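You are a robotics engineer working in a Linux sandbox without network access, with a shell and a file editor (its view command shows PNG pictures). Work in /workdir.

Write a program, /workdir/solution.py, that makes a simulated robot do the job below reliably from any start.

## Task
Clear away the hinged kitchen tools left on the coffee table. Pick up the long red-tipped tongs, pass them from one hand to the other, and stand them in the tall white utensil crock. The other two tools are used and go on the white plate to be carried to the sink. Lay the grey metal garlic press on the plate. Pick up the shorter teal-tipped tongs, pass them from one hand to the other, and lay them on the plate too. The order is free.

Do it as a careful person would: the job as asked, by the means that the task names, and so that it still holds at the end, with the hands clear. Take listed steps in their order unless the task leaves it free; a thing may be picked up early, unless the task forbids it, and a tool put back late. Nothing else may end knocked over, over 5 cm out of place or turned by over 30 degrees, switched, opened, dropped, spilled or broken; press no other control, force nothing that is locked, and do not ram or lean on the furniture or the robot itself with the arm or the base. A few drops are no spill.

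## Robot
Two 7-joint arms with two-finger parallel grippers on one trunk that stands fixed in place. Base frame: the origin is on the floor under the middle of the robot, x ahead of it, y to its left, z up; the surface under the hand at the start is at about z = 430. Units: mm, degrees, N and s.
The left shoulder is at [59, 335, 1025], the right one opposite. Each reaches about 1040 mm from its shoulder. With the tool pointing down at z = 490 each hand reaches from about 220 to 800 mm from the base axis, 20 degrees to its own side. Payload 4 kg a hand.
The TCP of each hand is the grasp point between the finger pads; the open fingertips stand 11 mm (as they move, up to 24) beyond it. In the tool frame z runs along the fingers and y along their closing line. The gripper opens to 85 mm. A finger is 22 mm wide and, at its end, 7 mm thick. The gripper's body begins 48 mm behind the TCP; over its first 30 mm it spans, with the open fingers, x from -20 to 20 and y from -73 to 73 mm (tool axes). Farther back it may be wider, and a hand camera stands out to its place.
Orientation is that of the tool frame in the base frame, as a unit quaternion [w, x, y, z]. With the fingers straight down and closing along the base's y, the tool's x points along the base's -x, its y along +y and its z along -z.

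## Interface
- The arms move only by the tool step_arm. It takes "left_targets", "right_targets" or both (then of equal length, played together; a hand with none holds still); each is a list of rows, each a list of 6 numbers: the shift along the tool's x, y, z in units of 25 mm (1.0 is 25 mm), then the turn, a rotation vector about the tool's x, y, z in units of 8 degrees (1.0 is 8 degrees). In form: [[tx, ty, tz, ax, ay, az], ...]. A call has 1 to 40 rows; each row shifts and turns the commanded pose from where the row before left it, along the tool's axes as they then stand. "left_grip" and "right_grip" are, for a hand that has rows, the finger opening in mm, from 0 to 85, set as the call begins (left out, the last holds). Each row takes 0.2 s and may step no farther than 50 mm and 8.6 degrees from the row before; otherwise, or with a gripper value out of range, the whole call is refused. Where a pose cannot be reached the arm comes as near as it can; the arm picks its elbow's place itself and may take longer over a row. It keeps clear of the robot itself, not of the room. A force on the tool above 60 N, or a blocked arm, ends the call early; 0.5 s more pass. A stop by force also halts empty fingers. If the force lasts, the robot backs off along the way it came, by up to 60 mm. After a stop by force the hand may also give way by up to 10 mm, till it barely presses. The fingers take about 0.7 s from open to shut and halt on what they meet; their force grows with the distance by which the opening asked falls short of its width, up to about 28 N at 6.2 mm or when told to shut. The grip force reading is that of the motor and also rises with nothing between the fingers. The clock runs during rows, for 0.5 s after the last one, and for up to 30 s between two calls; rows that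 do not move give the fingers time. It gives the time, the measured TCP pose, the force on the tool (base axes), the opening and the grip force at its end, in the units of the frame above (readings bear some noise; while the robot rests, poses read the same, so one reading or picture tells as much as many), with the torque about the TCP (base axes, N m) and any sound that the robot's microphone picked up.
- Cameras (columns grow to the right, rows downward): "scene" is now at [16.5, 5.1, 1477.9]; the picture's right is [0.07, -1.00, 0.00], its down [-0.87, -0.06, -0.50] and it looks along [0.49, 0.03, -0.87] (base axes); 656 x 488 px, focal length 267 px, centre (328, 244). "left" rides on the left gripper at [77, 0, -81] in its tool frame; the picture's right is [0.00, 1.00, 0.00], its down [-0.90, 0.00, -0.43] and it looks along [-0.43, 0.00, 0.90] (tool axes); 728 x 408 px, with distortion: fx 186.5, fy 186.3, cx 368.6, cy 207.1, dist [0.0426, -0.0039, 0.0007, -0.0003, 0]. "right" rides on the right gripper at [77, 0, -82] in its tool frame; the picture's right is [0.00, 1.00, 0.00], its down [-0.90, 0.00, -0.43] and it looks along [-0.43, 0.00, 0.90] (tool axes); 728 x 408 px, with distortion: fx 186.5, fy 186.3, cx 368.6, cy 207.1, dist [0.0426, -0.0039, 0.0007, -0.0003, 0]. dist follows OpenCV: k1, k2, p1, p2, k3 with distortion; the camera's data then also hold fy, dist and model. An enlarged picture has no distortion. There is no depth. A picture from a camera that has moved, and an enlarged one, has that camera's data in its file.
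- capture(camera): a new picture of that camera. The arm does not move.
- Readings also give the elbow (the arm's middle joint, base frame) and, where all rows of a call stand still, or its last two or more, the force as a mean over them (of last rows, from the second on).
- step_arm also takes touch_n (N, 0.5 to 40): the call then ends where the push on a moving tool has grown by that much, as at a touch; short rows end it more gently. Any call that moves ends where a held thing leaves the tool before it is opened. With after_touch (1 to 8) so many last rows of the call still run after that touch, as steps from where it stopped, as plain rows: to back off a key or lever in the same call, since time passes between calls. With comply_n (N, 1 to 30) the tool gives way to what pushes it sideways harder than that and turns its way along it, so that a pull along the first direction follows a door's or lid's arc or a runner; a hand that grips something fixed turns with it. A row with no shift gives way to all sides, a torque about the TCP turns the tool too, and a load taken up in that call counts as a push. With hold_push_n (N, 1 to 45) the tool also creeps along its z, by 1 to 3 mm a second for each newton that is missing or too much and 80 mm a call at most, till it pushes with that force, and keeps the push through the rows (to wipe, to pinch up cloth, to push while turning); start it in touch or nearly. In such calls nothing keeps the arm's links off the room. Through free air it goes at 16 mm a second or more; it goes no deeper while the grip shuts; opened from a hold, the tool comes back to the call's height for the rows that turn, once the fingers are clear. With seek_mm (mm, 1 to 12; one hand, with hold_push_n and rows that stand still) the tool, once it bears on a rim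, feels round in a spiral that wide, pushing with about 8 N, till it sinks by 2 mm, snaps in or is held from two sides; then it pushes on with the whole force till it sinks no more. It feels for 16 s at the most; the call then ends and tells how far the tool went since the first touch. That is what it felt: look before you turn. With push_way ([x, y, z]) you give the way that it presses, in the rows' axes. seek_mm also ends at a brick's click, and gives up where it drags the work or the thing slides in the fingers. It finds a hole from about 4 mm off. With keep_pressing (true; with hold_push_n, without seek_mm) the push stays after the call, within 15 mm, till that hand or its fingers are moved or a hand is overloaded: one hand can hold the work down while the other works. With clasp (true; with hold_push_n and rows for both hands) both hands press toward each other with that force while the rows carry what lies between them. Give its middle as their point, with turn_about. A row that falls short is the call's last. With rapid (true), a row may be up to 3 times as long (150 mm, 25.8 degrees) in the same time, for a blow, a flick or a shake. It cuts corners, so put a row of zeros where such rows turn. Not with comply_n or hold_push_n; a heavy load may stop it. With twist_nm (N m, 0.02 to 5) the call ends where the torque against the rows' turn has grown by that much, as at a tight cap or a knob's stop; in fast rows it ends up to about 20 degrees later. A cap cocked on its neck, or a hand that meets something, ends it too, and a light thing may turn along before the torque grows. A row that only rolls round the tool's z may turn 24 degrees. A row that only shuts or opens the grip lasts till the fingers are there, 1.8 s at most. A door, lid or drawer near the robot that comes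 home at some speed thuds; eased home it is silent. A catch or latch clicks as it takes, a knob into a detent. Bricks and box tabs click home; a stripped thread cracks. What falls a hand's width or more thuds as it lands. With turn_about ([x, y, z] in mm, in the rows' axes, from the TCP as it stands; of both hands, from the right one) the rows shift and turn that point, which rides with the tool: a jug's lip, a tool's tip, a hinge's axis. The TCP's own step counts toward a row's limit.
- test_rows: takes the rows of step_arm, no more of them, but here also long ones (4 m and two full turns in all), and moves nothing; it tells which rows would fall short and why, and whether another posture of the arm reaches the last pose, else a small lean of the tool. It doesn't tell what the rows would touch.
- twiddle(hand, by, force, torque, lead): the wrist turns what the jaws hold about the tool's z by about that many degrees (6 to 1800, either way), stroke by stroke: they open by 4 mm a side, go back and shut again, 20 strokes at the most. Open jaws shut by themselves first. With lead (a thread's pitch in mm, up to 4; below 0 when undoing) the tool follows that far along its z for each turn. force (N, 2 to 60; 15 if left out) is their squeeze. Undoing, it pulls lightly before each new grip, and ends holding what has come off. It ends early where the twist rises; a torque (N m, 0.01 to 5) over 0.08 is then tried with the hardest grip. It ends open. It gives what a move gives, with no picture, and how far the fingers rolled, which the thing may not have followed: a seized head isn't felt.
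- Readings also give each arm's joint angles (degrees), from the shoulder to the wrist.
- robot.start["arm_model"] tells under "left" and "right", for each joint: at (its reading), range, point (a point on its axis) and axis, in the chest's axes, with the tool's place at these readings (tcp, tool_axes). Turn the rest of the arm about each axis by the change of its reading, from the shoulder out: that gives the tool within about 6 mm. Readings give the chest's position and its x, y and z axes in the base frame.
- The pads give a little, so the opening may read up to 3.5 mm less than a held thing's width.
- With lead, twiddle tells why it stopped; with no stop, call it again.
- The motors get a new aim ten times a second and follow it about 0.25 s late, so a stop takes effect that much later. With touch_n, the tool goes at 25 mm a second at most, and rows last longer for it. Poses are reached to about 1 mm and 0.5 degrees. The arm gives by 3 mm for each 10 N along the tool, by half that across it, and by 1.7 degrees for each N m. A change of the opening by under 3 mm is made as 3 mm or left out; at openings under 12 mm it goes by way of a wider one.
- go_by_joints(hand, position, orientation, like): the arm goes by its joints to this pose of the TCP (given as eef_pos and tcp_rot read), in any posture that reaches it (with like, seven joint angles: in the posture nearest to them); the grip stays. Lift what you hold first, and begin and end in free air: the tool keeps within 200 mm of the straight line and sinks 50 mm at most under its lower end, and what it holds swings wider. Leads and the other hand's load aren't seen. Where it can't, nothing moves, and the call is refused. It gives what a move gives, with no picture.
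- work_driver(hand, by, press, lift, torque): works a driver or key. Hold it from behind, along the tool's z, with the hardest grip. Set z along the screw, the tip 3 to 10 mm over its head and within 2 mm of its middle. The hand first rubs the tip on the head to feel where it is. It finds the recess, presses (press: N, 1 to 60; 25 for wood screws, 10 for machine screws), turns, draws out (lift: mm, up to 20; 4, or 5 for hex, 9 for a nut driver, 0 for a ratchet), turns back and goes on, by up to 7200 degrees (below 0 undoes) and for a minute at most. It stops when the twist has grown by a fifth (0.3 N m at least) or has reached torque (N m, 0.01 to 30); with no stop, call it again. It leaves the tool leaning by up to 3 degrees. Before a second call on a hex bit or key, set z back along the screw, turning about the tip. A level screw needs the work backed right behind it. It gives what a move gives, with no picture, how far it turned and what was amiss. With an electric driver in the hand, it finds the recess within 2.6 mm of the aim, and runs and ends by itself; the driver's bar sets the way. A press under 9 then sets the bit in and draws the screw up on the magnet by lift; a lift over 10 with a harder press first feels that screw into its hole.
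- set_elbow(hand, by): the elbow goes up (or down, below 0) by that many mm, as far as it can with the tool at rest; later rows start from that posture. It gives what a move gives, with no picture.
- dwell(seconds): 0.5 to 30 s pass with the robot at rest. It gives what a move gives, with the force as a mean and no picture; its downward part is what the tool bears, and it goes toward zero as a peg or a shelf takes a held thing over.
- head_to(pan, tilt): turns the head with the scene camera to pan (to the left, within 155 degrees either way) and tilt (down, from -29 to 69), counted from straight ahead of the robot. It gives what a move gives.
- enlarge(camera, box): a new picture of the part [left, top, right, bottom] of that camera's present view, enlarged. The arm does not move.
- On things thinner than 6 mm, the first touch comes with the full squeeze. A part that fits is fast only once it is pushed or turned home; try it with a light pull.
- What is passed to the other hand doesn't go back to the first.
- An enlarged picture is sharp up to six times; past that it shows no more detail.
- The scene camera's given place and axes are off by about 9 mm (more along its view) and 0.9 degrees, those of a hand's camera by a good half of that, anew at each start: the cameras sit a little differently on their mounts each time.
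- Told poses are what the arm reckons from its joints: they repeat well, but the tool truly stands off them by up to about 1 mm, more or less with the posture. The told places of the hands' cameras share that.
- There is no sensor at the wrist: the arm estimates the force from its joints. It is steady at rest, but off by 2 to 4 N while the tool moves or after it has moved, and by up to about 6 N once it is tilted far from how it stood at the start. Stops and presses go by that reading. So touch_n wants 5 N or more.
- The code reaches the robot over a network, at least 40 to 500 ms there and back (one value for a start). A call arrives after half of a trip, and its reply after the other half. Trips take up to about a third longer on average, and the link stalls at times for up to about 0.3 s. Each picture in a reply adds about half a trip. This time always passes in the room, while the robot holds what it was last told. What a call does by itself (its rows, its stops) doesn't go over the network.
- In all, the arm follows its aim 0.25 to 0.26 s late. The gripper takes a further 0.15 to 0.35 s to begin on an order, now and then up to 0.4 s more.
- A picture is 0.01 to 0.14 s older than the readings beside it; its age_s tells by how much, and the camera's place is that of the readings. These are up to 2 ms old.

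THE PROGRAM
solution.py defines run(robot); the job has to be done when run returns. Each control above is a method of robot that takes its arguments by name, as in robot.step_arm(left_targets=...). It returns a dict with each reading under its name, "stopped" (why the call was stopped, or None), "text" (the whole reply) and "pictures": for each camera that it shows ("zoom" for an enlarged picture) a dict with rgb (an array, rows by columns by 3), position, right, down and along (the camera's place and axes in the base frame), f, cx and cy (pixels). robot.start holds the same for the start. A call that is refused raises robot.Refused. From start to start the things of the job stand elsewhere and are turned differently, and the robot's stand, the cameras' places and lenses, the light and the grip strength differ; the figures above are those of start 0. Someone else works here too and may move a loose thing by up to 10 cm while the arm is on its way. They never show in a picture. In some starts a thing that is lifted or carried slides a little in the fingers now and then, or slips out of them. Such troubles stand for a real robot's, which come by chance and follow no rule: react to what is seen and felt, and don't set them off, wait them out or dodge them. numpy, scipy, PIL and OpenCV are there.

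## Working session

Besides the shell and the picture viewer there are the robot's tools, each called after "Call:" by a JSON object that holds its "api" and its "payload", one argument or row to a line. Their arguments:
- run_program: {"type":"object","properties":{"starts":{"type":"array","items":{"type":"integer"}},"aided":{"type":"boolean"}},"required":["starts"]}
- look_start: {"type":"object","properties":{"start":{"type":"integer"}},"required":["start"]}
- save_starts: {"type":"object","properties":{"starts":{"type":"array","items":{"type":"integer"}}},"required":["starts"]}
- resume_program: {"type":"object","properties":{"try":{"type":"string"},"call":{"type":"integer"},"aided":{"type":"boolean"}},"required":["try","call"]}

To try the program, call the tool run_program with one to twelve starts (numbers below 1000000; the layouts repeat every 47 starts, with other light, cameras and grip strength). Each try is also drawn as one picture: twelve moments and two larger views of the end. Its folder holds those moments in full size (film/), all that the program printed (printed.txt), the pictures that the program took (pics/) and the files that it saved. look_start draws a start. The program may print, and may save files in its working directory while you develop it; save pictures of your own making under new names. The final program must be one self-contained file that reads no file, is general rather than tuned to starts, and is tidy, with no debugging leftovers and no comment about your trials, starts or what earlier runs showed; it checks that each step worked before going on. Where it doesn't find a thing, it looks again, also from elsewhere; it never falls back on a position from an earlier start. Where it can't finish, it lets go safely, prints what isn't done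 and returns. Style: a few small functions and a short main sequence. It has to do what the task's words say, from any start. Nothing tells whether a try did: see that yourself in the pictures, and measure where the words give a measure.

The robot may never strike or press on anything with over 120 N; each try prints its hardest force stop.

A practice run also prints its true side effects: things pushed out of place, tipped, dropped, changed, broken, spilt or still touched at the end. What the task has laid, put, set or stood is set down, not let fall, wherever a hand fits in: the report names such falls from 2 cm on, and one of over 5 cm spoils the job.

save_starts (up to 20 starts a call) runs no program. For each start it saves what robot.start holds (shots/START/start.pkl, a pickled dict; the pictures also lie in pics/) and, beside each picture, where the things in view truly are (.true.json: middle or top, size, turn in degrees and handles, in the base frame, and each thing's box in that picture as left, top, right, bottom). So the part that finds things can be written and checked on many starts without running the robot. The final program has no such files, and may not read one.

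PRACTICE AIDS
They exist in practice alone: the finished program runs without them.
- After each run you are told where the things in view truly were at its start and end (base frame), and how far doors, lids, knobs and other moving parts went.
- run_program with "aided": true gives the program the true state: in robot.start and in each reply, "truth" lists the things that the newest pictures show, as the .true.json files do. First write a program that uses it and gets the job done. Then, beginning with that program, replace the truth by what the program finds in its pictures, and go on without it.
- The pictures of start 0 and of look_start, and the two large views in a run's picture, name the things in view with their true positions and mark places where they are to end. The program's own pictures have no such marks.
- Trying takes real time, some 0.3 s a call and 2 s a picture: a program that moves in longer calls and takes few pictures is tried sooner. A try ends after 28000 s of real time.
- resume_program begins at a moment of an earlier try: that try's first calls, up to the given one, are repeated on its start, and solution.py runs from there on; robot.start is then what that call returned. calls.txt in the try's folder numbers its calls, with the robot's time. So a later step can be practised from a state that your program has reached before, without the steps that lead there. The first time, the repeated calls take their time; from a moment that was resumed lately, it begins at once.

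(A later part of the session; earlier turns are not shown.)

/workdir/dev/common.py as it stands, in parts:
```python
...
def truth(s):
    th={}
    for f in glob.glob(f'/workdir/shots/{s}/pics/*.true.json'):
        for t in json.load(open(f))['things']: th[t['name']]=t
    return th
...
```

View /workdir/dev/m.png

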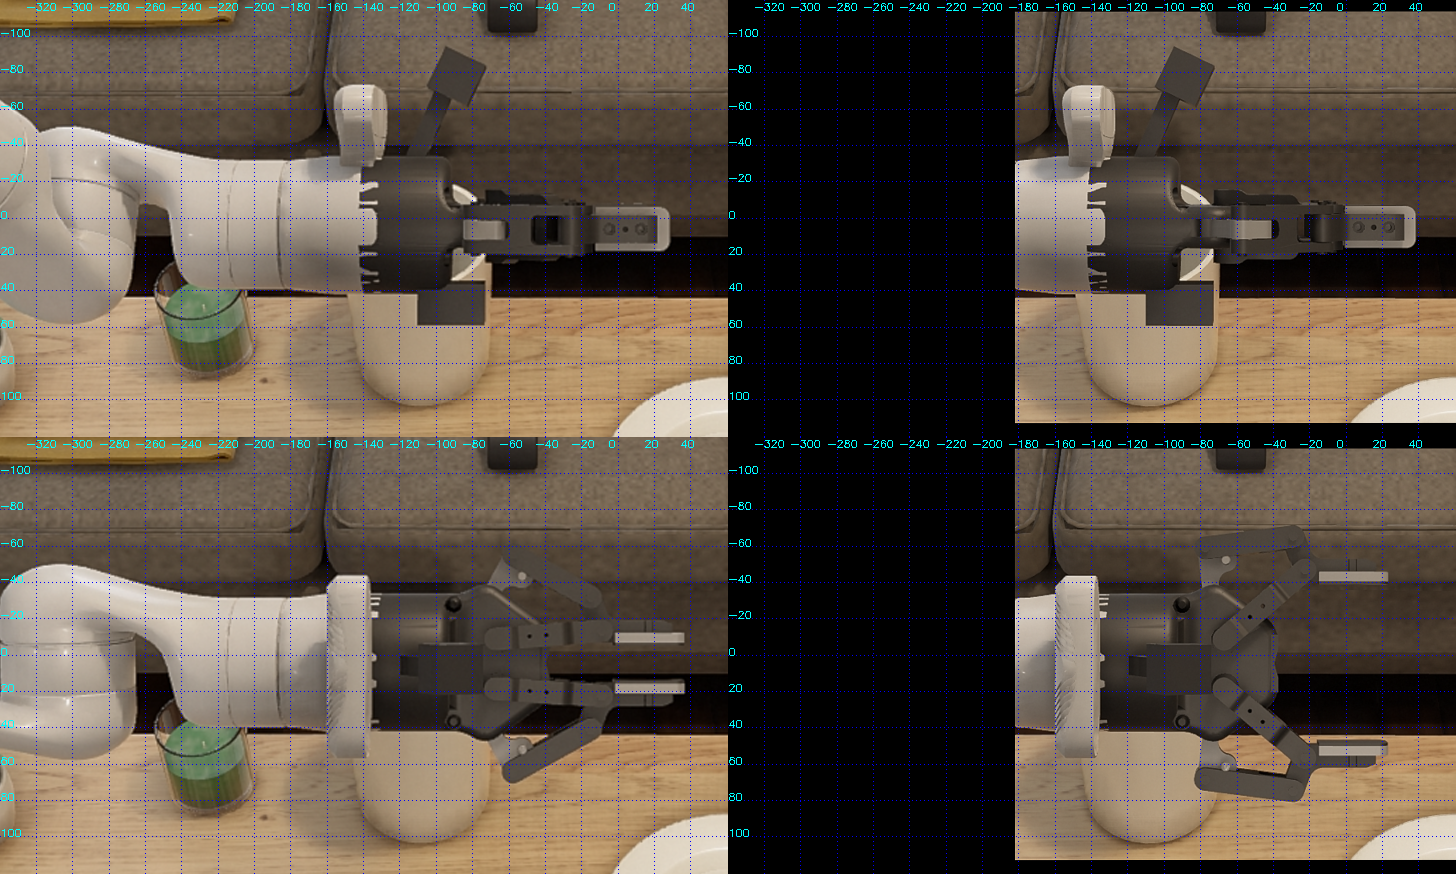

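```bash
mkdir -p /workdir/src; cd /workdir; cat > src/a_head.py <<'E'
"""Clear the hinged kitchen tools off the coffee table.

The garlic press is laid on the plate. Each pair of tongs is picked up by one hand and passed to
the other, which lays the teal pair on the plate and stands the red pair in the crock.

Lengths are in mm, angles in degrees and poses are 4 x 4 matrices in the base frame. A tool's own
frame has its origin under the hinge, x along the tool and z up.
"""
from collections import namedtuple
from itertools import product

import cv2
import numpy as np
from scipy.spatial.transform import Rotation

TABLE = 430.0
SIDE = {"left": 1, "right": -1}
OTHER = {"left": "right", "right": "left"}
RED, TEAL, PRESS, PLATE, CROCK = "red tongs", "teal tongs", "garlic press", "plate", "crock"
LENGTH = {RED: 259, TEAL: 201, PRESS: 172}
HEIGHT = {RED: 18, TEAL: 18, PRESS: 31, PLATE: 24, CROCK: 170}
RADIUS = {PLATE: 125, CROCK: 66}
SPREAD = np.tan(np.radians(7))  # of each arm of the open tongs
FINGERTIP = 24.5  # beyond the TCP
REACH = 722  # from shoulder to wrist, with the elbow still a little bent
DOWN = np.diag([1.0, -1.0, -1.0, 1.0])


class Setback(Exception):
    """A step did not work; the table has to be looked at again."""


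# ---------------------------------------------------------------- geometry

def frame(x=0, y=0, z=0, yaw=0, roll=0, pitch=0):
    pose = np.eye(4)
    pose[:3, :3] = Rotation.from_euler("ZXY", [yaw, roll, pitch], degrees=True).as_matrix()
    pose[:3, 3] = x, y, z
    return pose


def numbers(pose):
    """The arguments of frame() that give this pose."""
    return np.r_[pose[:3, 3], Rotation.from_matrix(pose[:3, :3]).as_euler("ZXY", degrees=True)]


def raised(pose, by):
    return frame(z=by) @ pose


def placed(pose, points):
    """Points of a frame in base coordinates; further columns are kept."""
    points = np.array(points, float)
    points[:, :3] = points[:, :3] @ pose[:3, :3].T + pose[:3, 3]
    return points


def wrap(angle):
    return (angle + 180) % 360 - 180


def shoulder(hand):
    return np.array([60.0, 332.0 * SIDE[hand], 1025.0])


def bearing(hand, pose):
    """The direction from a shoulder to a pose, seen from above."""
    x, y, _ = pose[:3, 3] - shoulder(hand)
    return np.degrees(np.arctan2(y, x))


def strain(hand, pose):
    """How awkward a hand pose is for the arm; infinite where it is out of reach."""
    stretch = np.linalg.norm(pose[:3, 3] - 309.5 * pose[:3, 2] - shoulder(hand))
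    if not 300 < stretch < REACH:
        return np.inf
    twist = abs(wrap(numbers(pose @ DOWN)[3] - bearing(hand, pose) + 15 * SIDE[hand]))
    return max(0, stretch - 690) / 3 + max(0, twist - 120) / 4


def hand_balls(opening):
    """Spheres (x, y, z, radius) that cover the hand, in its tool frame."""
    y = opening / 2
    finger = [(-6, y + 4, 19, 5), (6, y + 4, 19, 5), (0, y + 7, 2, 10), (0, y + 16, -25, 17),
              (0, 55, -65, 22), (55, 25, -155, 28)]
    body = [(0, 0, -70, 30), (0, 0, -120, 42), (0, 0, -180, 42), (0, 0, -240, 45),
            (0, 0, -310, 52), (-42, 0, -105, 27), (82, 0, -100, 22)]
    return np.array(finger + [(x, -y, z, r) for x, y, z, r in finger] + body, float)


def half_width(tool, along):
    return 8.0 + 0 * along if tool == PRESS else 7.5 + SPREAD * along


def tool_balls(tool, held=False):
    """Spheres that cover a tool in its own frame; held tongs are squeezed shut."""
    along = np.linspace(0, LENGTH[tool], 24)
    if tool == PRESS:
        return np.array([(x, 0, 16, 16 if 15 < x < 35 else 9) for x in along])
    if held:
        return np.array([(x, 0, 9, 10) for x in along])
    return np.array([(x, side * (half_width(tool, x) - 4), 9, 4) for x in along for side in (1, -1)])


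def posts(world, without=()):
    """What stands on the table, as upright cylinders (x, y, top, radius)."""
    rows = [world["clutter"]]
    for name in HEIGHT:
        if name in world and name not in without:
            shape = placed(world[name], tool_balls(name) if name in LENGTH else [(0, 0, 0, RADIUS[name])])
            shape[:, 2] = world[name][2, 3] + HEIGHT[name]
            rows.append(shape)
    return np.vstack(rows)


def gaps(balls, cylinders):
    """Sideways and upward distances from each sphere's centre to each cylinder."""
    aside = np.linalg.norm(balls[:, None, :2] - cylinders[:, :2], axis=2) - cylinders[:, 3]
    return aside, balls[:, 2:3] - cylinders[:, 2]


def clearance(balls, cylinders):
    aside, above = gaps(balls, cylinders)
    distance = np.hypot(np.maximum(aside, 0), np.maximum(above, 0))
    return np.min(distance - balls[:, 3:], initial=100)


def lift_to_clear(balls, cylinders, margin=30):
    """How far the spheres must rise to pass over the table and the cylinders near them."""
    aside, above = gaps(balls, cylinders)
    near = aside - balls[:, 3:] < margin + 5
    lowest = min(np.min((above - balls[:, 3:])[near], initial=margin),
                 np.min(balls[:, 2] - balls[:, 3]) - TABLE)
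    return max(0, margin - lowest)


E
cat > src/c_motion.py <<'E'
# ---------------------------------------------------------------- moving the arms

class Arms:
    """The robot with its newest readings, what it has seen and what each hand holds."""

    def __init__(self, robot):
        self.robot = robot
        self.now = robot.start
        self.world = {"clutter": np.zeros((0, 4))}
        self.load = {"left": None, "right": None}  # (tool, its pose in the hand)
        self.passed_to = {}

    def pose(self, hand):
        w, x, y, z = self.now[hand + "_tcp_rot"]
        pose = frame(*self.now[hand + "_eef_pos"])
        pose[:3, :3] = Rotation.from_quat([x, y, z, w]).as_matrix()
        return pose

    def gap(self, hand):
        return self.now[hand + "_finger_gap"]

    def rows(self, hand, path, shift, turn):
        """Rows that lead through the poses of path, in steps no longer than shift and turn."""
        rows, last = [], self.pose(hand)
        for pose in path:
            step = np.linalg.inv(last) @ pose
            spin = Rotation.from_matrix(step[:3, :3]).as_rotvec(degrees=True)
            count = int(max(np.linalg.norm(step[:3, 3]) / shift, np.linalg.norm(spin) / turn)) + 1
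            for i in range(count):
                turned = Rotation.from_rotvec(spin * i / count, degrees=True)
                rows.append([*turned.inv().apply(step[:3, 3]) / count / 25, *spin / count / 8])
            last = pose
        return np.array(rows).tolist()

    def feasible(self, hand, path):
        rows = self.rows(hand, path[::-1][::len(path) // 32 + 1][::-1], 500, 90)
        return "fall short" not in self.robot.test_rows(**{hand + "_targets": rows})["text"]

    def step(self, hand, rows, **options):
        self.now = self.robot.step_arm(**{hand + "_targets": rows}, **options)
        self.check_loads()

    def check_loads(self):
        for hand, load in self.load.items():
            if load and self.gap(hand) < 6:
                self.load[hand] = None
                raise Setback(f"the {load[0]} slipped out of the {hand} hand")

    def follow(self, hand, path, shift=40, **options):
        """Go through the poses of path. With touch_n, tell whether something was touched."""
        rows = self.rows(hand, path, shift, 8.4)
        for first in range(0, len(rows), 40):
            self.step(hand, rows[first:first + 40], **options)
            if self.now["stopped"]:
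                if "touch_n" in options:
                    return True
                raise Setback(f"the {hand} arm was stopped: {self.now['stopped']}")
        if np.linalg.norm(self.pose(hand)[:3, 3] - path[-1][:3, 3]) > 8:
            raise Setback(f"the {hand} arm fell short")
        return False

    def grip(self, hand, opening):
        self.step(hand, [[0] * 6], **{hand + "_grip": float(opening)})

    def balls(self, hand):
        """Spheres that cover a hand and its load, in its tool frame."""
        balls = hand_balls(self.gap(hand))
        if self.load[hand]:
            tool, in_hand = self.load[hand]
            balls = np.vstack([balls, placed(in_hand, tool_balls(tool, held=True))])
        return balls

    def route(self, hand, goal, turns):
        """A way to goal that stays just above everything; turns are extra full turns of the hand."""
        start, end = numbers(self.pose(hand) @ DOWN), numbers(goal @ DOWN)
        end[3] = start[3] + wrap(end[3] - start[3]) + 360 * turns
        count = int(max(np.linalg.norm((end - start)[:3]) / 30, np.linalg.norm((end - start)[3:]) / 7.5)) + 2
        line = [frame(*row) @ DOWN for row in np.linspace(start, end, count)]
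        balls, cylinders = self.balls(hand), posts(self.world)
        lifts = np.array([lift_to_clear(placed(pose, balls), cylinders) for pose in line])
        apart = abs(np.arange(count)[:, None] - np.arange(count))
        lifts = np.max(lifts - 25 * np.maximum(apart - 1, 0), axis=1)
        return [raised(pose, lift) for pose, lift in zip(line, lifts)] + [goal]

    def travel(self, hand, goal, then=(), **options):
        """Go to goal, in a posture from which the poses in then can be reached."""
        for turns in (0, 1, -1):
            path = self.route(hand, goal, turns)
            if len(path) < 60 and self.feasible(hand, path + list(then)):
                self.follow(hand, path, **options)
                return
        self.swing(hand, goal)
        self.follow(hand, [goal], **options)

    def swing(self, hand, goal):
        """Go over goal by the joints, high above everything, ending in an easy posture."""
        def aloft(pose):
            balls = placed(pose, self.balls(hand))
            return raised(pose, max(0, TABLE + HEIGHT[CROCK] + 80 - np.min(balls[:, 2] - balls[:, 3])))

        self.follow(hand, [aloft(self.pose(hand))])
        x, y, z, w = Rotation.from_matrix(goal[:3, :3]).as_quat().tolist()
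        self.now = self.robot.go_by_joints(hand=hand, position=aloft(goal)[:3, 3].tolist(),
                                           orientation=[w, x, y, z], like=[-10, 60, -20, 90, 20, 30, 0])
        self.check_loads()

    def park(self, hand):
        """Take a hand to its side, out of the other arm's way and the head camera's view."""
        goal = frame(450, 460 * SIDE[hand], 720) @ DOWN
        if np.abs(self.pose(hand) - goal).max() > 5:
            self.travel(hand, goal)
        joints = self.now[hand + "_joint angles"]
        if not -60 < joints[2] < 15 or abs(joints[4]) > 90:
            self.swing(hand, goal)


E
cat > src/d_job.py <<'E'
# ---------------------------------------------------------------- choosing grips and places

Grip = namedtuple("Grip", "cost hand on_tool roll opening")  # on_tool: the hand in the tool's frame

TAKER_LEAN = 35
TAKER_AT = {RED: 32, TEAL: 30}
GIVER_AT = {RED: (128, 150, 172), TEAL: (125, 140)}


def grip_pose(along, lean, backward=False, aside=0, sink=-2.5):
    """The hand in a tool's frame, its wrist leaning toward the tool's far end.

    The camera is on the side of the far end, or of the hinge if backward. The fingertips' lowest
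    corner is sink below the tool's underside.
    """
    tips = frame(along, aside, 11 * abs(np.sin(np.radians(lean))) - sink, pitch=lean)
    return tips @ frame(z=FINGERTIP, yaw=180 * backward) @ DOWN


def rolled(lying, grip):
    """The hand at a lying tool, rolled about the tool's length so that it reaches farther."""
    pivot = frame(y=grip.on_tool[1, 3], z=2.5)
    rise = (grip.opening / 2 + 7) * abs(np.sin(np.radians(grip.roll))) - 3 * bool(grip.roll)
    return raised(lying, rise) @ pivot @ frame(roll=grip.roll) @ np.linalg.inv(pivot) @ grip.on_tool


def grips(world, tool, hands, alongs, leans, rolls=(0, 6, -6, 12, -12), sides=(False, True), arms=(0,)):
    """The grips that are in reach and clear of other things, best first.

    arms: 0 takes the whole tool between the fingers, 1 or -1 only one arm of the tongs.
    """
    found, others = [], posts(world, without=(tool, PLATE) if on_plate(world, tool) else (tool,))
    for hand, along, lean, roll, backward, arm in product(hands, alongs, leans, rolls, sides, arms):
        width = 6 if arm else 2 * half_width(tool, along + 11)
        on_tool = grip_pose(along, lean, backward, arm * (half_width(tool, along) - 4))
        for play in (24, 16):
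            grip = Grip(0, hand, on_tool, roll, min(width + play, 85))
            pose = rolled(world[tool], grip)
            cost = strain(hand, pose)
            if cost == np.inf:
                break
            room = clearance(placed(pose, hand_balls(grip.opening)), others)
            cost += abs(lean) / 5 + abs(roll) + abs(along - 0.47 * LENGTH[tool]) / 6 + (24 - play) / 2
            if room > 1:
                found.append(grip._replace(cost=cost + 3 * max(0, 14 - room)))
    return sorted(found, key=lambda grip: grip.cost)


def on_plate(world, tool):
    if tool not in world or PLATE not in world:
        return False
    ends = placed(world[tool], tool_balls(tool))[:, :2] - world[PLATE][:2, 3]
    return np.linalg.norm(ends, axis=1).max() < RADIUS[PLATE] + 8


def plate_spots(world, tool):
    """Poses for a tool on the plate, to one side so that both tools fit, with their costs."""
    spots, ahead = [], bearing("right", world[PLATE])
    for turn, aside in product(range(-180, 180, 10), (-40, -32, -24, 24, 32, 40)):
        pose = world[PLATE] @ frame(z=14, yaw=ahead + turn) @ frame(-LENGTH[tool] / 2, aside)
        spots.append((abs(wrap(2 * turn)) / 10 + abs(abs(aside) - (32 if tool == PRESS else 24)) / 2, pose))
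    return spots


def table_spots(world, tool):
    """Poses for a tool in the middle of the table, where both hands reach it, with their costs."""
    return [(abs(x - 590) / 10 + abs(y - 40) / 15,
             frame(x, y, TABLE, yaw) @ frame(-LENGTH[tool] / 2))
            for x, y, yaw in product((560, 600, 640), (-40, 20, 80, 140), range(0, 360, 30))]


def best_spot(world, tool, hand, on_tool, spots, onto=None):
    """The best of the spots at which the hand can set the tool down, or None."""
    best, others = (np.inf, None), posts(world, without=(tool, onto))
    balls = np.vstack([tool_balls(tool), placed(on_tool, hand_balls(release_opening(tool, on_tool)))])
    for cost, pose in spots:
        cost += strain(hand, pose @ on_tool)
        if cost < best[0]:
            room = clearance(placed(pose, balls), others)
            cost += 2 * max(0, (12 if onto else 30) - room)
            if room > 0 and cost < best[0]:
                best = cost, pose
    return best[1]


def release_opening(tool, on_tool):
    along = placed(on_tool, [(0, 0, FINGERTIP)])[0, 0]
    return 20 if abs(on_tool[1, 3]) > 10 else min(85, 2 * half_width(tool, along + 15) + 12)


def crock_stance(world, hand, on_tool):
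    """The red tongs' pose in the crock: tips on the bottom, leaning toward the hand's shoulder."""
    best, others = (np.inf, None), posts(world, without=(RED,))
    for lean, turn, sense in product((14, 18, 22), range(-45, 46, 15), (0, 180)):
        foot = world[CROCK] @ frame(z=8, yaw=bearing(hand, world[CROCK]) + turn) @ frame(1.3 * lean)
        pose = foot @ frame(pitch=90 - lean) @ frame(roll=sense) @ frame(-LENGTH[RED], z=-9)
        at = pose @ on_tool
        if at[2, 0] > 0 and clearance(placed(at, hand_balls(50)), others) > 5:
            cost = lean + abs(turn) / 5 + strain(hand, at) + strain(hand, pose @ frame(-200) @ on_tool)
            best = min(best, (cost, pose), key=lambda option: option[0])
    return best[1]


def taker_grip(tool):
    return grip_pose(TAKER_AT[tool], -TAKER_LEAN, backward=tool == RED, sink=12 if tool == RED else 4)


# ---------------------------------------------------------------- the steps

def pick(arms, tool, choose):
    """Take a tool off the table with the grip that choose() gives; return the hand."""
    for _ in range(4):
        grip, expected = choose(), arms.world[tool]
        if grip is None:
            raise Setback(f"no way to grip the {tool}")
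        hand, goal = grip.hand, rolled(expected, grip)
        arms.park(OTHER[hand])
        arms.travel(hand, raised(goal, 130), then=[goal], **{hand + "_grip": 85})
        look_close(arms, hand, tool)
        if np.abs(placed(expected, tool_balls(tool)) - placed(arms.world[tool], tool_balls(tool))).max() < 35:
            break
    grip = choose(hand)
    if grip is None:
        raise Setback(f"no way to grip the {tool}")
    lying = arms.world[tool]
    goal = rolled(lying, grip)
    arms.travel(hand, raised(goal, 45), then=[goal], **{hand + "_grip": float(grip.opening)})
    if arms.follow(hand, [goal], shift=5, touch_n=8) and arms.pose(hand)[2, 3] > goal[2, 3] + 6:
        raise Setback(f"a finger came down on something at the {tool}")
    arms.grip(hand, 0)
    if not 2 < arms.gap(hand) < 34:
        raise Setback(f"the grip on the {tool} failed")
    arms.load[hand] = tool, np.linalg.inv(grip.on_tool)
    del arms.world[tool]
    arms.follow(hand, [raised(lying @ grip.on_tool, 45)], shift=15)
    return hand


def lay(arms, hand, spots, onto=None):
    """Set the held tool down at the best of the spots that spots() gives."""
    tool, in_hand = arms.load[hand]
    on_tool = np.linalg.inv(in_hand)
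    for _ in range(3):
        spot = best_spot(arms.world, tool, hand, on_tool, spots(arms.world, tool), onto)
        if spot is None:
            raise Setback(f"no room to lay the {tool}")
        arms.travel(hand, raised(spot @ on_tool, 50), then=[spot @ on_tool])
        if not onto or not moved(arms, hand, onto):
            break
    arms.follow(hand, [raised(spot @ on_tool, 22)])
    if not arms.follow(hand, [raised(spot @ on_tool, -25)], shift=2.5, touch_n=6):
        raise Setback(f"the {tool} met nothing to lie on")
    arms.world[tool] = arms.pose(hand) @ in_hand
    arms.load[hand] = None
    arms.grip(hand, release_opening(tool, on_tool))
    arms.follow(hand, [raised(arms.pose(hand), 70)], shift=20)


def pass_over(arms, giver):
    """Pass the held tongs to the other hand, which takes them near the hinge."""
    (tool, in_hand), taker = arms.load[giver], OTHER[giver]
    meeting = frame(590, -30 * SIDE[giver], TABLE + 70, 90 * SIDE[giver])
    arms.travel(giver, meeting @ np.linalg.inv(in_hand))
    goal = meeting @ taker_grip(tool)
    arms.travel(taker, goal @ frame(z=-90), then=[goal], **{taker + "_grip": 60})
    held = look_at_load(arms, giver)
    goal = held @ taker_grip(tool)
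    arms.follow(taker, [goal @ frame(z=-45)])
    if arms.follow(taker, [goal], shift=5, touch_n=8):
        raise Setback(f"the {taker} hand bumped into the {tool}")
    arms.grip(taker, 0)
    if not 8 < arms.gap(taker) < 30:
        raise Setback(f"the {taker} hand missed the {tool}")
    arms.load[taker], arms.load[giver] = (tool, np.linalg.inv(taker_grip(tool))), None
    arms.grip(giver, 70)
    arms.follow(giver, [arms.pose(giver) @ frame(z=-80)], shift=25)
    arms.passed_to[tool] = taker
    arms.park(giver)
    return taker


def stand(arms, hand):
    """Stand the held red tongs in the crock."""
    on_tool = np.linalg.inv(arms.load[hand][1])
    for _ in range(3):
        stance = crock_stance(arms.world, hand, on_tool)
        if stance is None:
            raise Setback("the crock is out of reach")
        above = raised(stance @ frame(-160), 50) @ on_tool
        arms.travel(hand, above, then=[stance @ on_tool])
        if not moved(arms, hand, CROCK):
            break
    arms.follow(hand, [stance @ frame(-160) @ on_tool, stance @ frame(-25) @ on_tool], shift=25)
    if not arms.follow(hand, [stance @ frame(25) @ on_tool], shift=2.5, touch_n=6):
        raise Setback("the red tongs did not reach the crock's bottom")
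    arms.load[hand] = None
    arms.grip(hand, 55)
    arms.follow(hand, [raised(arms.pose(hand) @ frame(z=-70), 30)], shift=20)


def bring_nearer(arms, tool):
    """Move a tool that no hand can take well to the middle of the table."""
    def choose(*hands):
        alongs = np.arange(55, 150, 20) if tool == PRESS else np.arange(35, LENGTH[tool] - 10, 25)
        leans, rolls = (0, 15, -15, 30, -30), (0, 8, -8, 16, -16, 24, -24)
        options = grips(arms.world, tool, hands or SIDE, alongs[:2] if tool != PRESS else alongs, leans, rolls)
        if tool != PRESS:
            options += grips(arms.world, tool, hands or SIDE, alongs[alongs > 140], leans, rolls, arms=(1, -1))
        options.sort(key=lambda grip: grip.cost)
        spots = table_spots(arms.world, tool)
        return next((grip for grip in options[:30]
                     if best_spot(arms.world, tool, grip.hand, grip.on_tool, spots) is not None), None)

    lay(arms, pick(arms, tool, choose), table_spots)


def clear_press(arms):
    def choose(*hands):
        options = grips(arms.world, PRESS, hands or SIDE, (62, 80, 98, 116), (0, 15, -15, 30, -30))
        spots = plate_spots(arms.world, PRESS)
        return next((grip for grip in options
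                     if best_spot(arms.world, PRESS, grip.hand, grip.on_tool, spots, PLATE) is not None), None)

    if choose() is None:
        bring_nearer(arms, PRESS)
    lay(arms, pick(arms, PRESS, choose), plate_spots, PLATE)


def clear_tongs(arms, tool):
    def to_give(*_):
        return next(iter(grips(arms.world, tool, ["left"], GIVER_AT[tool], (0, 12, 24), sides=(False,))), None)

    def to_keep(*_):
        options = grips(arms.world, tool, [arms.passed_to[tool]], [TAKER_AT[tool]], (-20, -TAKER_LEAN),
                        sides=(tool == RED,))
        return next(iter(options), None)

    if tool in arms.passed_to and to_keep():
        hand = pick(arms, tool, to_keep)
    else:
        if to_give() is None:
            bring_nearer(arms, tool)
        hand = pass_over(arms, pick(arms, tool, to_give))
    if tool == RED:
        stand(arms, hand)
    else:
        lay(arms, hand, plate_spots, PLATE)


def let_go(arms):
    """Put down whatever is still held, and take both hands away."""
    for hand in sorted(SIDE, key=lambda hand: arms.load[hand] is not None):
        if arms.load[hand]:
            lay(arms, hand, table_spots)
        else:
            arms.grip(hand, min(85, arms.gap(hand) + 25))
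        arms.follow(hand, [raised(arms.pose(hand), 60)], shift=20)
        arms.park(hand)


def run(robot):
    arms = Arms(robot)
    for hand in SIDE:
        arms.park(hand)
    for _ in range(8):
        left = survey(arms)
        if not left:
            break
        try:
            if left[0] == PRESS:
                clear_press(arms)
            else:
                clear_tongs(arms, left[0])
            for hand in SIDE:
                arms.park(hand)
        except Setback as setback:
            print(setback)
            let_go(arms)
    print("not done:", survey(arms))
E
cat > src/b_aided.py <<'E'
TRUE={'kitchen tongs':RED,'pastry tongs':TEAL,'garlic press':PRESS,'serving plate':PLATE,'utensil crock':CROCK}
def true_world(truth):
    w={}; cl=[]
    for t in truth:
        n=TRUE.get(t['name']); c=t['centre']
        if n in (PLATE,CROCK): w[n]=frame(c[0],c[1],TABLE)
        elif n:
            o={RED:(-125.5,-13.9),TEAL:(-95.5,-12),PRESS:(-86,0)}[n]
            w[n]=frame(c[0],c[1],TABLE+(c[2]-439>60)*200,t['yaw']+90)@frame(*o)
        elif t['name'] in('jar candle','succulent'): cl.append((c[0],c[1],t['foot_top_z'][1],t['size'][0]/2))
        elif t['name'].startswith('book'):
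            for a,b in product((-55,0,55),(-85,-28,28,85)): cl.append((*(frame(c[0],c[1],0,t['yaw'])@frame(a,b))[:2,3],454,36))
    if cl: w['clutter']=np.array(cl)
    return w
def survey(arms):
    if not hasattr(arms,'headed'): arms.now=arms.robot.head_to(pan=5,tilt=57); arms.headed=1
    r=arms.robot.capture(camera='scene')
    arms.robot.enlarge(camera='scene',box=box_around(r['pictures']['scene'],np.array([(x,y,z) for x in(370,1030) for y in(-440,640) for z in(430,520)])))
    w=true_world(r['truth']); arms.world.update(w)
    left=[t for t in(PRESS,TEAL) if not on_plate(w,t)]
    if RED in w and w[RED][2,3]>500 and np.linalg.norm((w[RED]@frame(125))[:2,3]-w[CROCK][:2,3])<70: del arms.world[RED]
    else: left.append(RED)
    return left
def project(p,P):
    d=P-p['position']; x=d@p['right']; y=d@p['down']; z=np.maximum(d@p['along'],1)
    return np.stack([p['f']*x/z+p['cx'],p['f']*y/z+p['cy']],-1)
def box_around(p,P):
    uv=project(p,P); H,W=p['rgb'].shape[:2]
    return [int(v) for v in(*np.maximum(uv.min(0),0),*np.minimum(uv.max(0),(W,H)))]
def look_close(arms,hand,tool):
    r=arms.robot.capture(camera=hand); w=true_world(r['truth'])
    if tool in w: arms.world[tool]=w[tool]
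def moved(arms,hand,name):
    r=arms.robot.capture(camera=hand); r=arms.robot.capture(camera='scene'); w=true_world(r['truth'])
    if name not in w: return False
    d=np.abs(w[name]-arms.world[name]).max(); arms.world[name]=w[name]; return d>6
def look_at_load(arms,hand):
    arms.robot.capture(camera=OTHER[hand])
    return arms.pose(hand)@arms.load[hand][1]


E
cat > dev/wrap.py <<'E'


# ======== development wrapper
import sys, time, pickle, traceback
class Spy:
    def __init__(s,robot):
        s._r=robot; s.start=robot.start; s.Refused=robot.Refused; s.n=0; s.log=open('log.txt','w'); s.last=robot.start; s.pics=[]
    def __getattr__(s,name):
        def call(**k):
            t0=time.time(); who='<'.join(f.name for f in traceback.extract_stack()[-2:-7:-1] if f.name not in('step','run','job','<module>','call'))
            try: r=getattr(s._r,name)(**k)
            except s.Refused as e:
                s.log.write(f'REFUSED {name} {who} {e}\n'); s.log.flush(); raise
            s.n+=1
            h=k.get('hand') or ('left' if 'left_targets' in k else 'right')
            line=f'{s.n:3d} {name[:7]:7s} {who[:44]:44s}'
            if name=='test_rows':
                line+=' '+h[0]+' '+(r['text'][:200] if 'fall short' in r['text'] else 'ok')
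            elif 'clock' in r:
                s.last=r
                w,x,y,z=r[h+'_tcp_rot']; T=frame(*r[h+'_eef_pos']); T[:3,:3]=Rotation.from_quat([x,y,z,w]).as_matrix()
                f=lambda v:','.join('%.0f'%a for a in v)
                line+=f" t{r['clock']:.0f} {h[0]} n{len(k.get(h+'_targets',[]))} [{f(numbers(T@DOWN))}] F[{f(r[h+'_ft_force'])}] g{r[h+'_finger_gap']:.1f}/{r[h+'_gripper_force']:.0f} q[{f(r[h+'_joint angles'])}]"
                if r['stopped']: line+=' STOP '+str(r['stopped'])[:90]
                extra=[l for l in r['text'].split('\n') if not l.startswith(('clock','left_','right_','chest','head','left joints','right joints'))]
                if extra: line+=' | '+' | '.join(extra)[:260]
                for t in r.get('truth') or []:
                    if 'pivot' in t:
                        for g in('left','right'):
                            if r[g+'_gripper_force']>10 and np.linalg.norm(np.array(t['centre'])-r[g+'_eef_pos'])<140 and t['centre'][2]>460:
                                w,x,y,z=r[g+'_tcp_rot']; R=Rotation.from_quat([x,y,z,w]).as_matrix()
                                p=R.T@(np.array(t['pivot'])-r[g+'_eef_pos']); d=R.T@(np.array(t['centre'])-t['pivot'])
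                                line+=f" IN[{t['name'][:3]} {g[0]} {f(p)} a{np.degrees(np.arctan2(d[2],d[0])):.0f} o{t['now']:.0f}]"
            else:
                line+=' '+str(k)
                for c,p in (r.get('pictures') or {}).items():
                    p=dict(p); p['jpg']=cv2.imencode('.png',p.pop('rgb'))[1]
                    s.pics.append(dict(n=s.n,who=who,cam=k.get('camera'),kind=c,pic=p,truth=r.get('truth'),state={a:b for a,b in s.last.items() if a.startswith(('left_','right_','clock'))}))
            if r.get('truth'):
                if not hasattr(s,'seen'): s.seen={}
                for t in r['truth']:
                    if 'yaw' in t:
                        c=np.array(t['centre']); o=s.seen.get(t['name'])
                        if o is not None and np.abs(c-o).max()>3 and min(np.linalg.norm(c-s.last[g+'_eef_pos']) for g in('left','right') if s.last[g+'_gripper_force']>1.5 or True)>0 and not any(s.last[g+'_gripper_force']>1.5 and np.linalg.norm(c-s.last[g+'_eef_pos'])<140 for g in('left','right')):
                            line+=f" MOVED[{t['name']} {o.astype(int).tolist()}->{c.astype(int).tolist()} y{t['yaw']:.0f} t{t['tilt']}]"
                        s.seen[t['name']]=c
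            s.log.write(line+f' r{time.time()-t0:.0f}\n'); s.log.flush()
            return r
        return call
job=run
def run(robot):
    spy=Spy(robot); out=sys.stdout
    class Tee:
        def write(s,t):
            spy.log.write(t if t=='\n' else '>>> '+t); spy.log.flush()
            if not t.startswith('#') and t!='\n': out.write(t+'\n')
        def flush(s): pass
    sys.stdout=Tee()
    try: job(spy)
    except Exception:
        spy.log.write(traceback.format_exc()); spy.log.flush(); raise
    finally:
        sys.stdout=out; pickle.dump(spy.pics,open('pics.pkl','wb'))
E
cat src/a_head.py src/b_aided.py src/c_motion.py src/d_job.py dev/wrap.py > solution.py
cat > dev/plancheck.py <<'E'
import sys,time; sys.path.insert(0,'/workdir/dev'); sys.path.insert(0,'/workdir')
import common
exec(''.join(open('/workdir/src/'+f).read() for f in('a_head.py','b_aided.py','c_motion.py','d_job.py')))
def d(g):
    if g is None: return 'NONE'
    n=numbers(g.on_tool@DOWN); return f'{g.hand[0]} c{g.cost:.0f} s{n[0]:.0f} y{n[3]:.0f} p{n[5]:.0f} r{g.roll} o{g.opening:.0f}'
for s in range(47):
    t0=time.time()
    w={'clutter':np.zeros((0,4))}; w.update(true_world(common.truth(s).values()))
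    op=grips(w,PRESS,SIDE,(62,80,98,116),(0,15,-15,30,-30)); sp=plate_spots(w,PRESS)
    g=next((g for g in op if best_spot(w,PRESS,g.hand,g.on_tool,sp,PLATE) is not None),None)
    if g: w[PRESS]=best_spot(w,PRESS,g.hand,g.on_tool,sp,PLATE)
    else: del w[PRESS]
    t=next(iter(grips(w,TEAL,['left'],GIVER_AT[TEAL],(0,12,24),sides=(False,))),None)
    ts=best_spot(w,TEAL,'right',taker_grip(TEAL),plate_spots(w,TEAL),PLATE); del w[TEAL]
    r=next(iter(grips(w,RED,['left'],GIVER_AT[RED],(0,12,24),sides=(False,))),None)
    cs=crock_stance(w,'right',taker_grip(RED))
    print(s,d(g),'|',d(t),ts is not None,'|',d(r),'|',None if cs is None else (numbers(cs@taker_grip(RED)@DOWN).round().astype(int).tolist(),round(strain('right',cs@taker_grip(RED)))),round(time.time()-t0,1))
E
python3 dev/plancheck.py
```

```text
0 l c3 s74 y-0 p-15 r0 o40 | l c5 s125 y-0 p0 r0 o72 True | l c4 s128 y-0 p0 r0 o73 | ([828, -21, 671, 22, 0, -69], 0) 0.2
1 r c6 s68 y180 p-15 r0 o40 | l c10 s125 y-0 p0 r0 o72 True | l c1 s128 y-0 p0 r0 o73 | ([875, 132, 671, 30, 0, -69], 1) 0.2
2 r c0 s80 y180 p0 r0 o40 | l c5 s125 y-0 p0 r0 o72 True | l c1 s128 y-0 p0 r0 o73 | ([819, 69, 671, 28, 0, -69], 0) 0.2
3 r c3 s86 y180 p-15 r0 o40 | l c5 s125 y-0 p0 r0 o72 True | l c1 s128 y-0 p0 r0 o73 | ([821, 184, 671, 34, 0, -69], 0) 0.2
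4 r c3 s86 y-0 p15 r0 o40 | l c5 s125 y-0 p0 r0 o72 True | l c1 s128 y-0 p0 r0 o73 | ([785, 128, 671, 32, 0, -69], 0) 0.2
5 r c6 s68 y-0 p-30 r0 o40 | l c5 s125 y-0 p0 r0 o72 True | l c4 s128 y-0 p0 r0 o73 | ([882, 83, 671, 27, 0, -69], 0) 0.2
6 r c6 s92 y180 p-30 r0 o40 | l c5 s125 y-0 p0 r0 o72 True | l c11 s133 y-0 p12 r-6 o73 | ([807, 63, 671, 28, 0, -69], 0) 0.2
7 r c3 s86 y-0 p15 r0 o40 | l c58 s125 y-0 p0 r-12 o64 True | l c9 s128 y-0 p0 r-6 o73 | ([837, 12, 671, 24, 0, -69], 0) 0.2
8 r c0 s80 y-0 p0 r0 o40 | l c5 s125 y-0 p0 r0 o72 True | l c4 s128 y-0 p0 r0 o73 | ([771, 74, 671, 30, 0, -69], 0) 0.2
9 r c9 s110 y180 p-30 r0 o40 | l c5 s125 y-0 p0 r0 o72 True | l c13 s128 y-0 p0 r0 o73 | ([888, 74, 671, 26, 0, -69], 0) 0.1
10 l c6 s68 y-0 p-30 r0 o40 | l c5 s125 y-0 p0 r0 o72 True | l c1 s128 y-0 p0 r0 o73 | ([837, 198, 671, 34, 0, -69], 2) 0.1
11 r c0 s80 y-0 p0 r0 o40 | l c16 s125 y-0 p0 r0 o72 True | l c7 s128 y-0 p0 r-6 o73 | ([815, 134, 671, 32, 0, -69], 0) 0.2
12 r c18 s50 y-0 p-30 r-6 o40 | l c6 s125 y-0 p0 r0 o72 True | l c1 s128 y-0 p0 r0 o73 | ([830, -170, 671, 12, 0, -69], 0) 0.1
13 r c3 s98 y180 p0 r0 o40 | l c12 s125 y-0 p0 r0 o72 True | l c14 s128 y-0 p0 r0 o73 | ([732, 118, 671, 34, 0, -69], 0) 0.2
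14 r c6 s92 y180 p-30 r0 o40 | l c16 s125 y-0 p0 r0 o72 True | l c20 s133 y-0 p12 r-12 o73 | ([849, 68, 671, 27, 0, -69], 0) 0.1
15 l c28 s128 y180 p-30 r-6 o40 | l c5 s125 y-0 p0 r0 o72 True | l c7 s128 y-0 p0 r-6 o73 | ([906, -147, 671, 12, 0, -69], 0) 0.1
16 r c0 s80 y180 p0 r0 o40 | l c5 s125 y-0 p0 r0 o72 True | l c1 s128 y-0 p0 r0 o73 | ([822, 221, 671, 36, 0, -69], 2) 0.2
17 r c0 s80 y180 p0 r0 o40 | l c5 s125 y-0 p0 r0 o72 True | l c2 s128 y-0 p0 r0 o73 | ([841, 15, 671, 24, 0, -69], 0) 0.2
18 r c0 s80 y-0 p0 r0 o40 | l c5 s125 y-0 p0 r0 o72 True | l c1 s128 y-0 p0 r0 o73 | ([809, 81, 671, 29, 0, -69], 0) 0.2
19 r c3 s86 y180 p-15 r0 o40 | l c5 s125 y-0 p0 r0 o72 True | l c1 s128 y-0 p0 r0 o73 | ([778, 86, 671, 30, 0, -69], 0) 0.2
20 l c0 s80 y-0 p0 r0 o40 | l c5 s125 y-0 p0 r0 o72 True | l c1 s128 y-0 p0 r0 o73 | ([869, 15, 671, 23, 0, -69], 0) 0.2
21 r c3 s74 y-0 p-15 r0 o40 | l c16 s125 y-0 p0 r0 o72 True | NONE | ([757, -15, 671, 24, 0, -69], 0) 0.2
22 r c0 s80 y180 p0 r0 o40 | l c25 s125 y-0 p0 r-12 o64 True | l c1 s128 y-0 p0 r0 o73 | ([727, 164, 671, 37, 0, -69], 0) 0.2
23 r c0 s80 y180 p0 r0 o40 | l c5 s125 y-0 p0 r0 o72 True | l c1 s128 y-0 p0 r0 o73 | ([786, 103, 671, 31, 0, -69], 0) 0.2
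24 r c0 s80 y-0 p0 r0 o40 | l c5 s125 y-0 p0 r0 o72 True | l c1 s128 y-0 p0 r0 o73 | ([853, -45, 671, 20, 0, -69], 0) 0.2
25 r c29 s50 y-0 p-30 r-12 o40 | l c13 s125 y-0 p0 r0 o72 True | l c13 s128 y-0 p0 r-12 o73 | ([867, 99, 671, 28, 0, -69], 0) 0.1
26 r c7 s62 y180 p0 r0 o40 | l c5 s125 y-0 p0 r0 o72 True | l c1 s128 y-0 p0 r0 o73 | ([870, -69, 671, 18, 0, -69], 0) 0.2
27 r c3 s74 y-0 p-15 r0 o40 | l c5 s125 y-0 p0 r0 o72 True | l c1 s128 y-0 p0 r0 o73 | ([898, 15, 671, 22, 0, -69], 0) 0.2
28 l c3 s74 y-0 p-15 r0 o40 | l c5 s125 y-0 p0 r0 o72 True | l c1 s128 y-0 p0 r0 o73 | ([775, 72, 671, 29, 0, -69], 0) 0.2
29 r c3 s86 y180 p-15 r0 o40 | l c5 s125 y-0 p0 r0 o72 True | l c13 s128 y-0 p0 r-12 o73 | ([839, 13, 671, 24, 0, -69], 0) 0.2
30 l c0 s80 y-0 p0 r0 o40 | l c5 s125 y-0 p0 r0 o72 True | l c7 s128 y-0 p0 r-6 o73 | ([822, 67, 671, 28, 0, -69], 0) 0.2
31 l c8 s92 y-0 p30 r0 o40 | l c5 s125 y-0 p0 r0 o72 True | l c21 s128 y-0 p0 r-12 o73 | ([879, 66, 671, 26, 0, -69], 0) 0.2
32 r c0 s80 y-0 p0 r0 o40 | l c5 s125 y-0 p0 r0 o72 True | NONE | ([868, -219, 671, 8, 0, -69], 0) 0.2
33 r c0 s80 y-0 p0 r0 o40 | l c9 s125 y-0 p0 r0 o72 True | l c17 s133 y-0 p12 r-6 o73 | ([863, 127, 671, 30, 0, -69], 0) 0.2
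34 r c3 s86 y-0 p15 r0 o40 | l c7 s125 y-0 p0 r0 o72 True | l c1 s128 y-0 p0 r0 o73 | ([839, 39, 671, 25, 0, -69], 0) 0.2
35 l c0 s80 y-0 p0 r0 o40 | l c5 s125 y-0 p0 r0 o72 True | NONE | ([745, -62, 671, 22, 0, -69], 0) 0.2
36 r c0 s80 y-0 p0 r0 o40 | l c5 s125 y-0 p0 r0 o72 True | l c1 s128 y-0 p0 r0 o73 | ([826, 72, 671, 28, 0, -69], 0) 0.2
37 r c6 s92 y180 p-30 r0 o40 | l c5 s125 y-0 p0 r0 o72 True | l c1 s128 y-0 p0 r0 o73 | ([763, 100, 671, 32, 0, -69], 0) 0.2
38 r c6 s68 y-0 p-30 r0 o40 | l c5 s125 y-0 p0 r0 o72 True | l c1 s128 y-0 p0 r0 o73 | ([866, 159, 671, 31, 0, -69], 3) 0.2
39 r c3 s86 y180 p-15 r0 o40 | l c5 s125 y-0 p0 r0 o72 True | l c7 s128 y-0 p0 r6 o73 | ([856, 69, 671, 27, 0, -69], 0) 0.2
40 r c6 s92 y180 p-30 r0 o40 | l c5 s125 y-0 p0 r0 o72 True | l c14 s138 y-0 p24 r0 o73 | ([896, -85, 671, 16, 0, -69], 0) 0.1
41 r c0 s80 y-0 p0 r0 o40 | l c5 s125 y-0 p0 r0 o72 True | l c13 s128 y-0 p0 r12 o73 | ([853, -57, 671, 19, 0, -69], 0) 0.2
42 r c12 s56 y-0 p-15 r-6 o40 | l c12 s125 y-0 p0 r0 o72 True | l c10 s128 y-0 p0 r6 o73 | ([824, 6, 671, 24, 0, -69], 0) 0.2
43 r c0 s80 y180 p0 r0 o40 | l c10 s125 y-0 p0 r0 o72 True | l c1 s128 y-0 p0 r0 o73 | ([817, 17, 671, 25, 0, -69], 0) 0.2
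44 r c0 s80 y-0 p0 r0 o40 | l c5 s125 y-0 p0 r0 o72 True | l c7 s128 y-0 p0 r-6 o73 | ([829, -145, 671, 14, 0, -69], 0) 0.2
45 l c3 s74 y-0 p-15 r0 o40 | l c5 s125 y-0 p0 r0 o72 True | l c8 s128 y-0 p0 r0 o73 | ([874, 85, 671, 27, 0, -69], 0) 0.2
46 r c0 s80 y-0 p0 r0 o40 | l c11 s125 y-0 p0 r0 o64 True | l c1 s128 y-0 p0 r0 o73 | ([767, 58, 671, 29, 0, -69], 0) 0.2
```

Call:
{"api": "run_program", "payload": {
  "starts": [2],
  "aided": true
}}

```text
start 2: the program crashed; ended at 0 s after 1 calls; force stops 0; side effects: none; picture: runs/008_start2/film.png
truly, at the start (base frame, mm): kitchen tongs middle [632.0, 237.0, 439.0], turned -151.0 degrees; utensil crock middle [859.0, 90.0, 515.0], turned 118.0 degrees; garlic press middle [518.0, 60.0, 442.0], turned 94.0 degrees; serving plate middle [693.0, -191.0, 442.0], turned 17.0 degrees; pastry tongs middle [489.0, 248.0, 439.0], turned 177.0 degrees
truly, at the end (base frame, mm): kitchen tongs middle [632.0, 237.0, 439.0], turned -151.0 degrees; utensil crock middle [859.0, 90.0, 515.0], turned 118.0 degrees; garlic press middle [518.0, 60.0, 442.0], turned 94.0 degrees; serving plate middle [693.0, -191.0, 442.0], turned 17.0 degrees; pastry tongs middle [489.0, 248.0, 439.0], turned 177.0 degrees
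Traceback (most recent call last):
  File "solution.py", line 631, in run
    try: job(spy)
         ~~~^^^^^
  File "solution.py", line 557, in run
    arms.park(hand)
    ~~~~~~~~~^^^^^^
  File "solution.py", line 288, in park
    self.travel(hand, goal)
    ~~~~~~~~~~~^^^^^^^^^^^^
  File "solution.py", line 266, in travel
    if len(path) < 60 and self.feasible(hand, path + list(then)):
                          ~~~~~~~~~~~~~^^^^^^^^^^^^^^^^^^^^^^^^^
  File "solution.py", line 214, in feasible
    return "fall short" not in self.robot.test_rows(**{hand + "_targets": rows})["text"]
                               ~~~~~~~~~~~~~~~~~~~~^^^^^^^^^^^^^^^^^^^^^^^^^^^^^
  File "solution.py", line 615, in call
    c=np.array(t['centre']); o=s.seen.get(t['name'])
                               ^^^^^^^^^^
AttributeError: 'function' object has no attribute 'get'
```

```bash
cd /workdir; sed -i "s/s.pics=\[\]$/s.pics=[]; s.seen={}/; /if not hasattr(s,'seen')/d" dev/wrap.py; cat > dev/aided.sh <<'E'
cd /workdir; cat src/a_head.py src/b_aided.py src/c_motion.py src/d_job.py dev/wrap.py > solution.py
E
sh dev/aided.sh
```

```text
(no output)
```

Call:
{"api": "run_program", "payload": {
  "starts": [2],
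  "aided": true
}}

```text
start 2: the program ran to its end; ended at 156 s after 96 calls; force stops 0; side effects: none; picture: runs/009_start2/film.png
truly, at the start (base frame, mm): kitchen tongs middle [632.0, 237.0, 439.0], turned -151.0 degrees; utensil crock middle [859.0, 90.0, 515.0], turned 118.0 degrees; garlic press middle [518.0, 60.0, 442.0], turned 94.0 degrees; serving plate middle [693.0, -191.0, 442.0], turned 17.0 degrees; pastry tongs middle [489.0, 248.0, 439.0], turned 177.0 degrees
truly, at the end (base frame, mm): kitchen tongs middle [838.0, 63.0, 561.0], turned 118.0 degrees; utensil crock middle [859.0, 90.0, 515.0], turned 118.0 degrees; garlic press middle [686.0, -161.0, 453.0], turned 102.0 degrees; serving plate middle [693.0, -191.0, 442.0], turned 17.0 degrees; pastry tongs middle [692.0, -203.0, 459.0], turned -78.0 degrees; book Country Kitchens middle [607.0, 510.0, 442.0], turned 84.0 degrees; pastry tongs arm middle [700.0, -230.0, 460.0], turned to -0.0 degrees (shut 0.0, open 14.0); succulent middle [817.0, 500.0, 482.0], turned 0.0 degrees
truly, parts that move: pastry tongs arm turns from 0 (shut) to 14 (open) degrees: -0 at the start, -0 to 13.5 on the way, -0 at the end; kitchen tongs arm turns from 0 (shut) to 14 (open) degrees: -0 at the start, -0 to 13.5 on the way, -0 at the end; garlic press lever turns from 0 (shut) to 150 (open) degrees: -0 at the start, -0 to -0 on the way, -0 at the end
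not done:
 
[]
```

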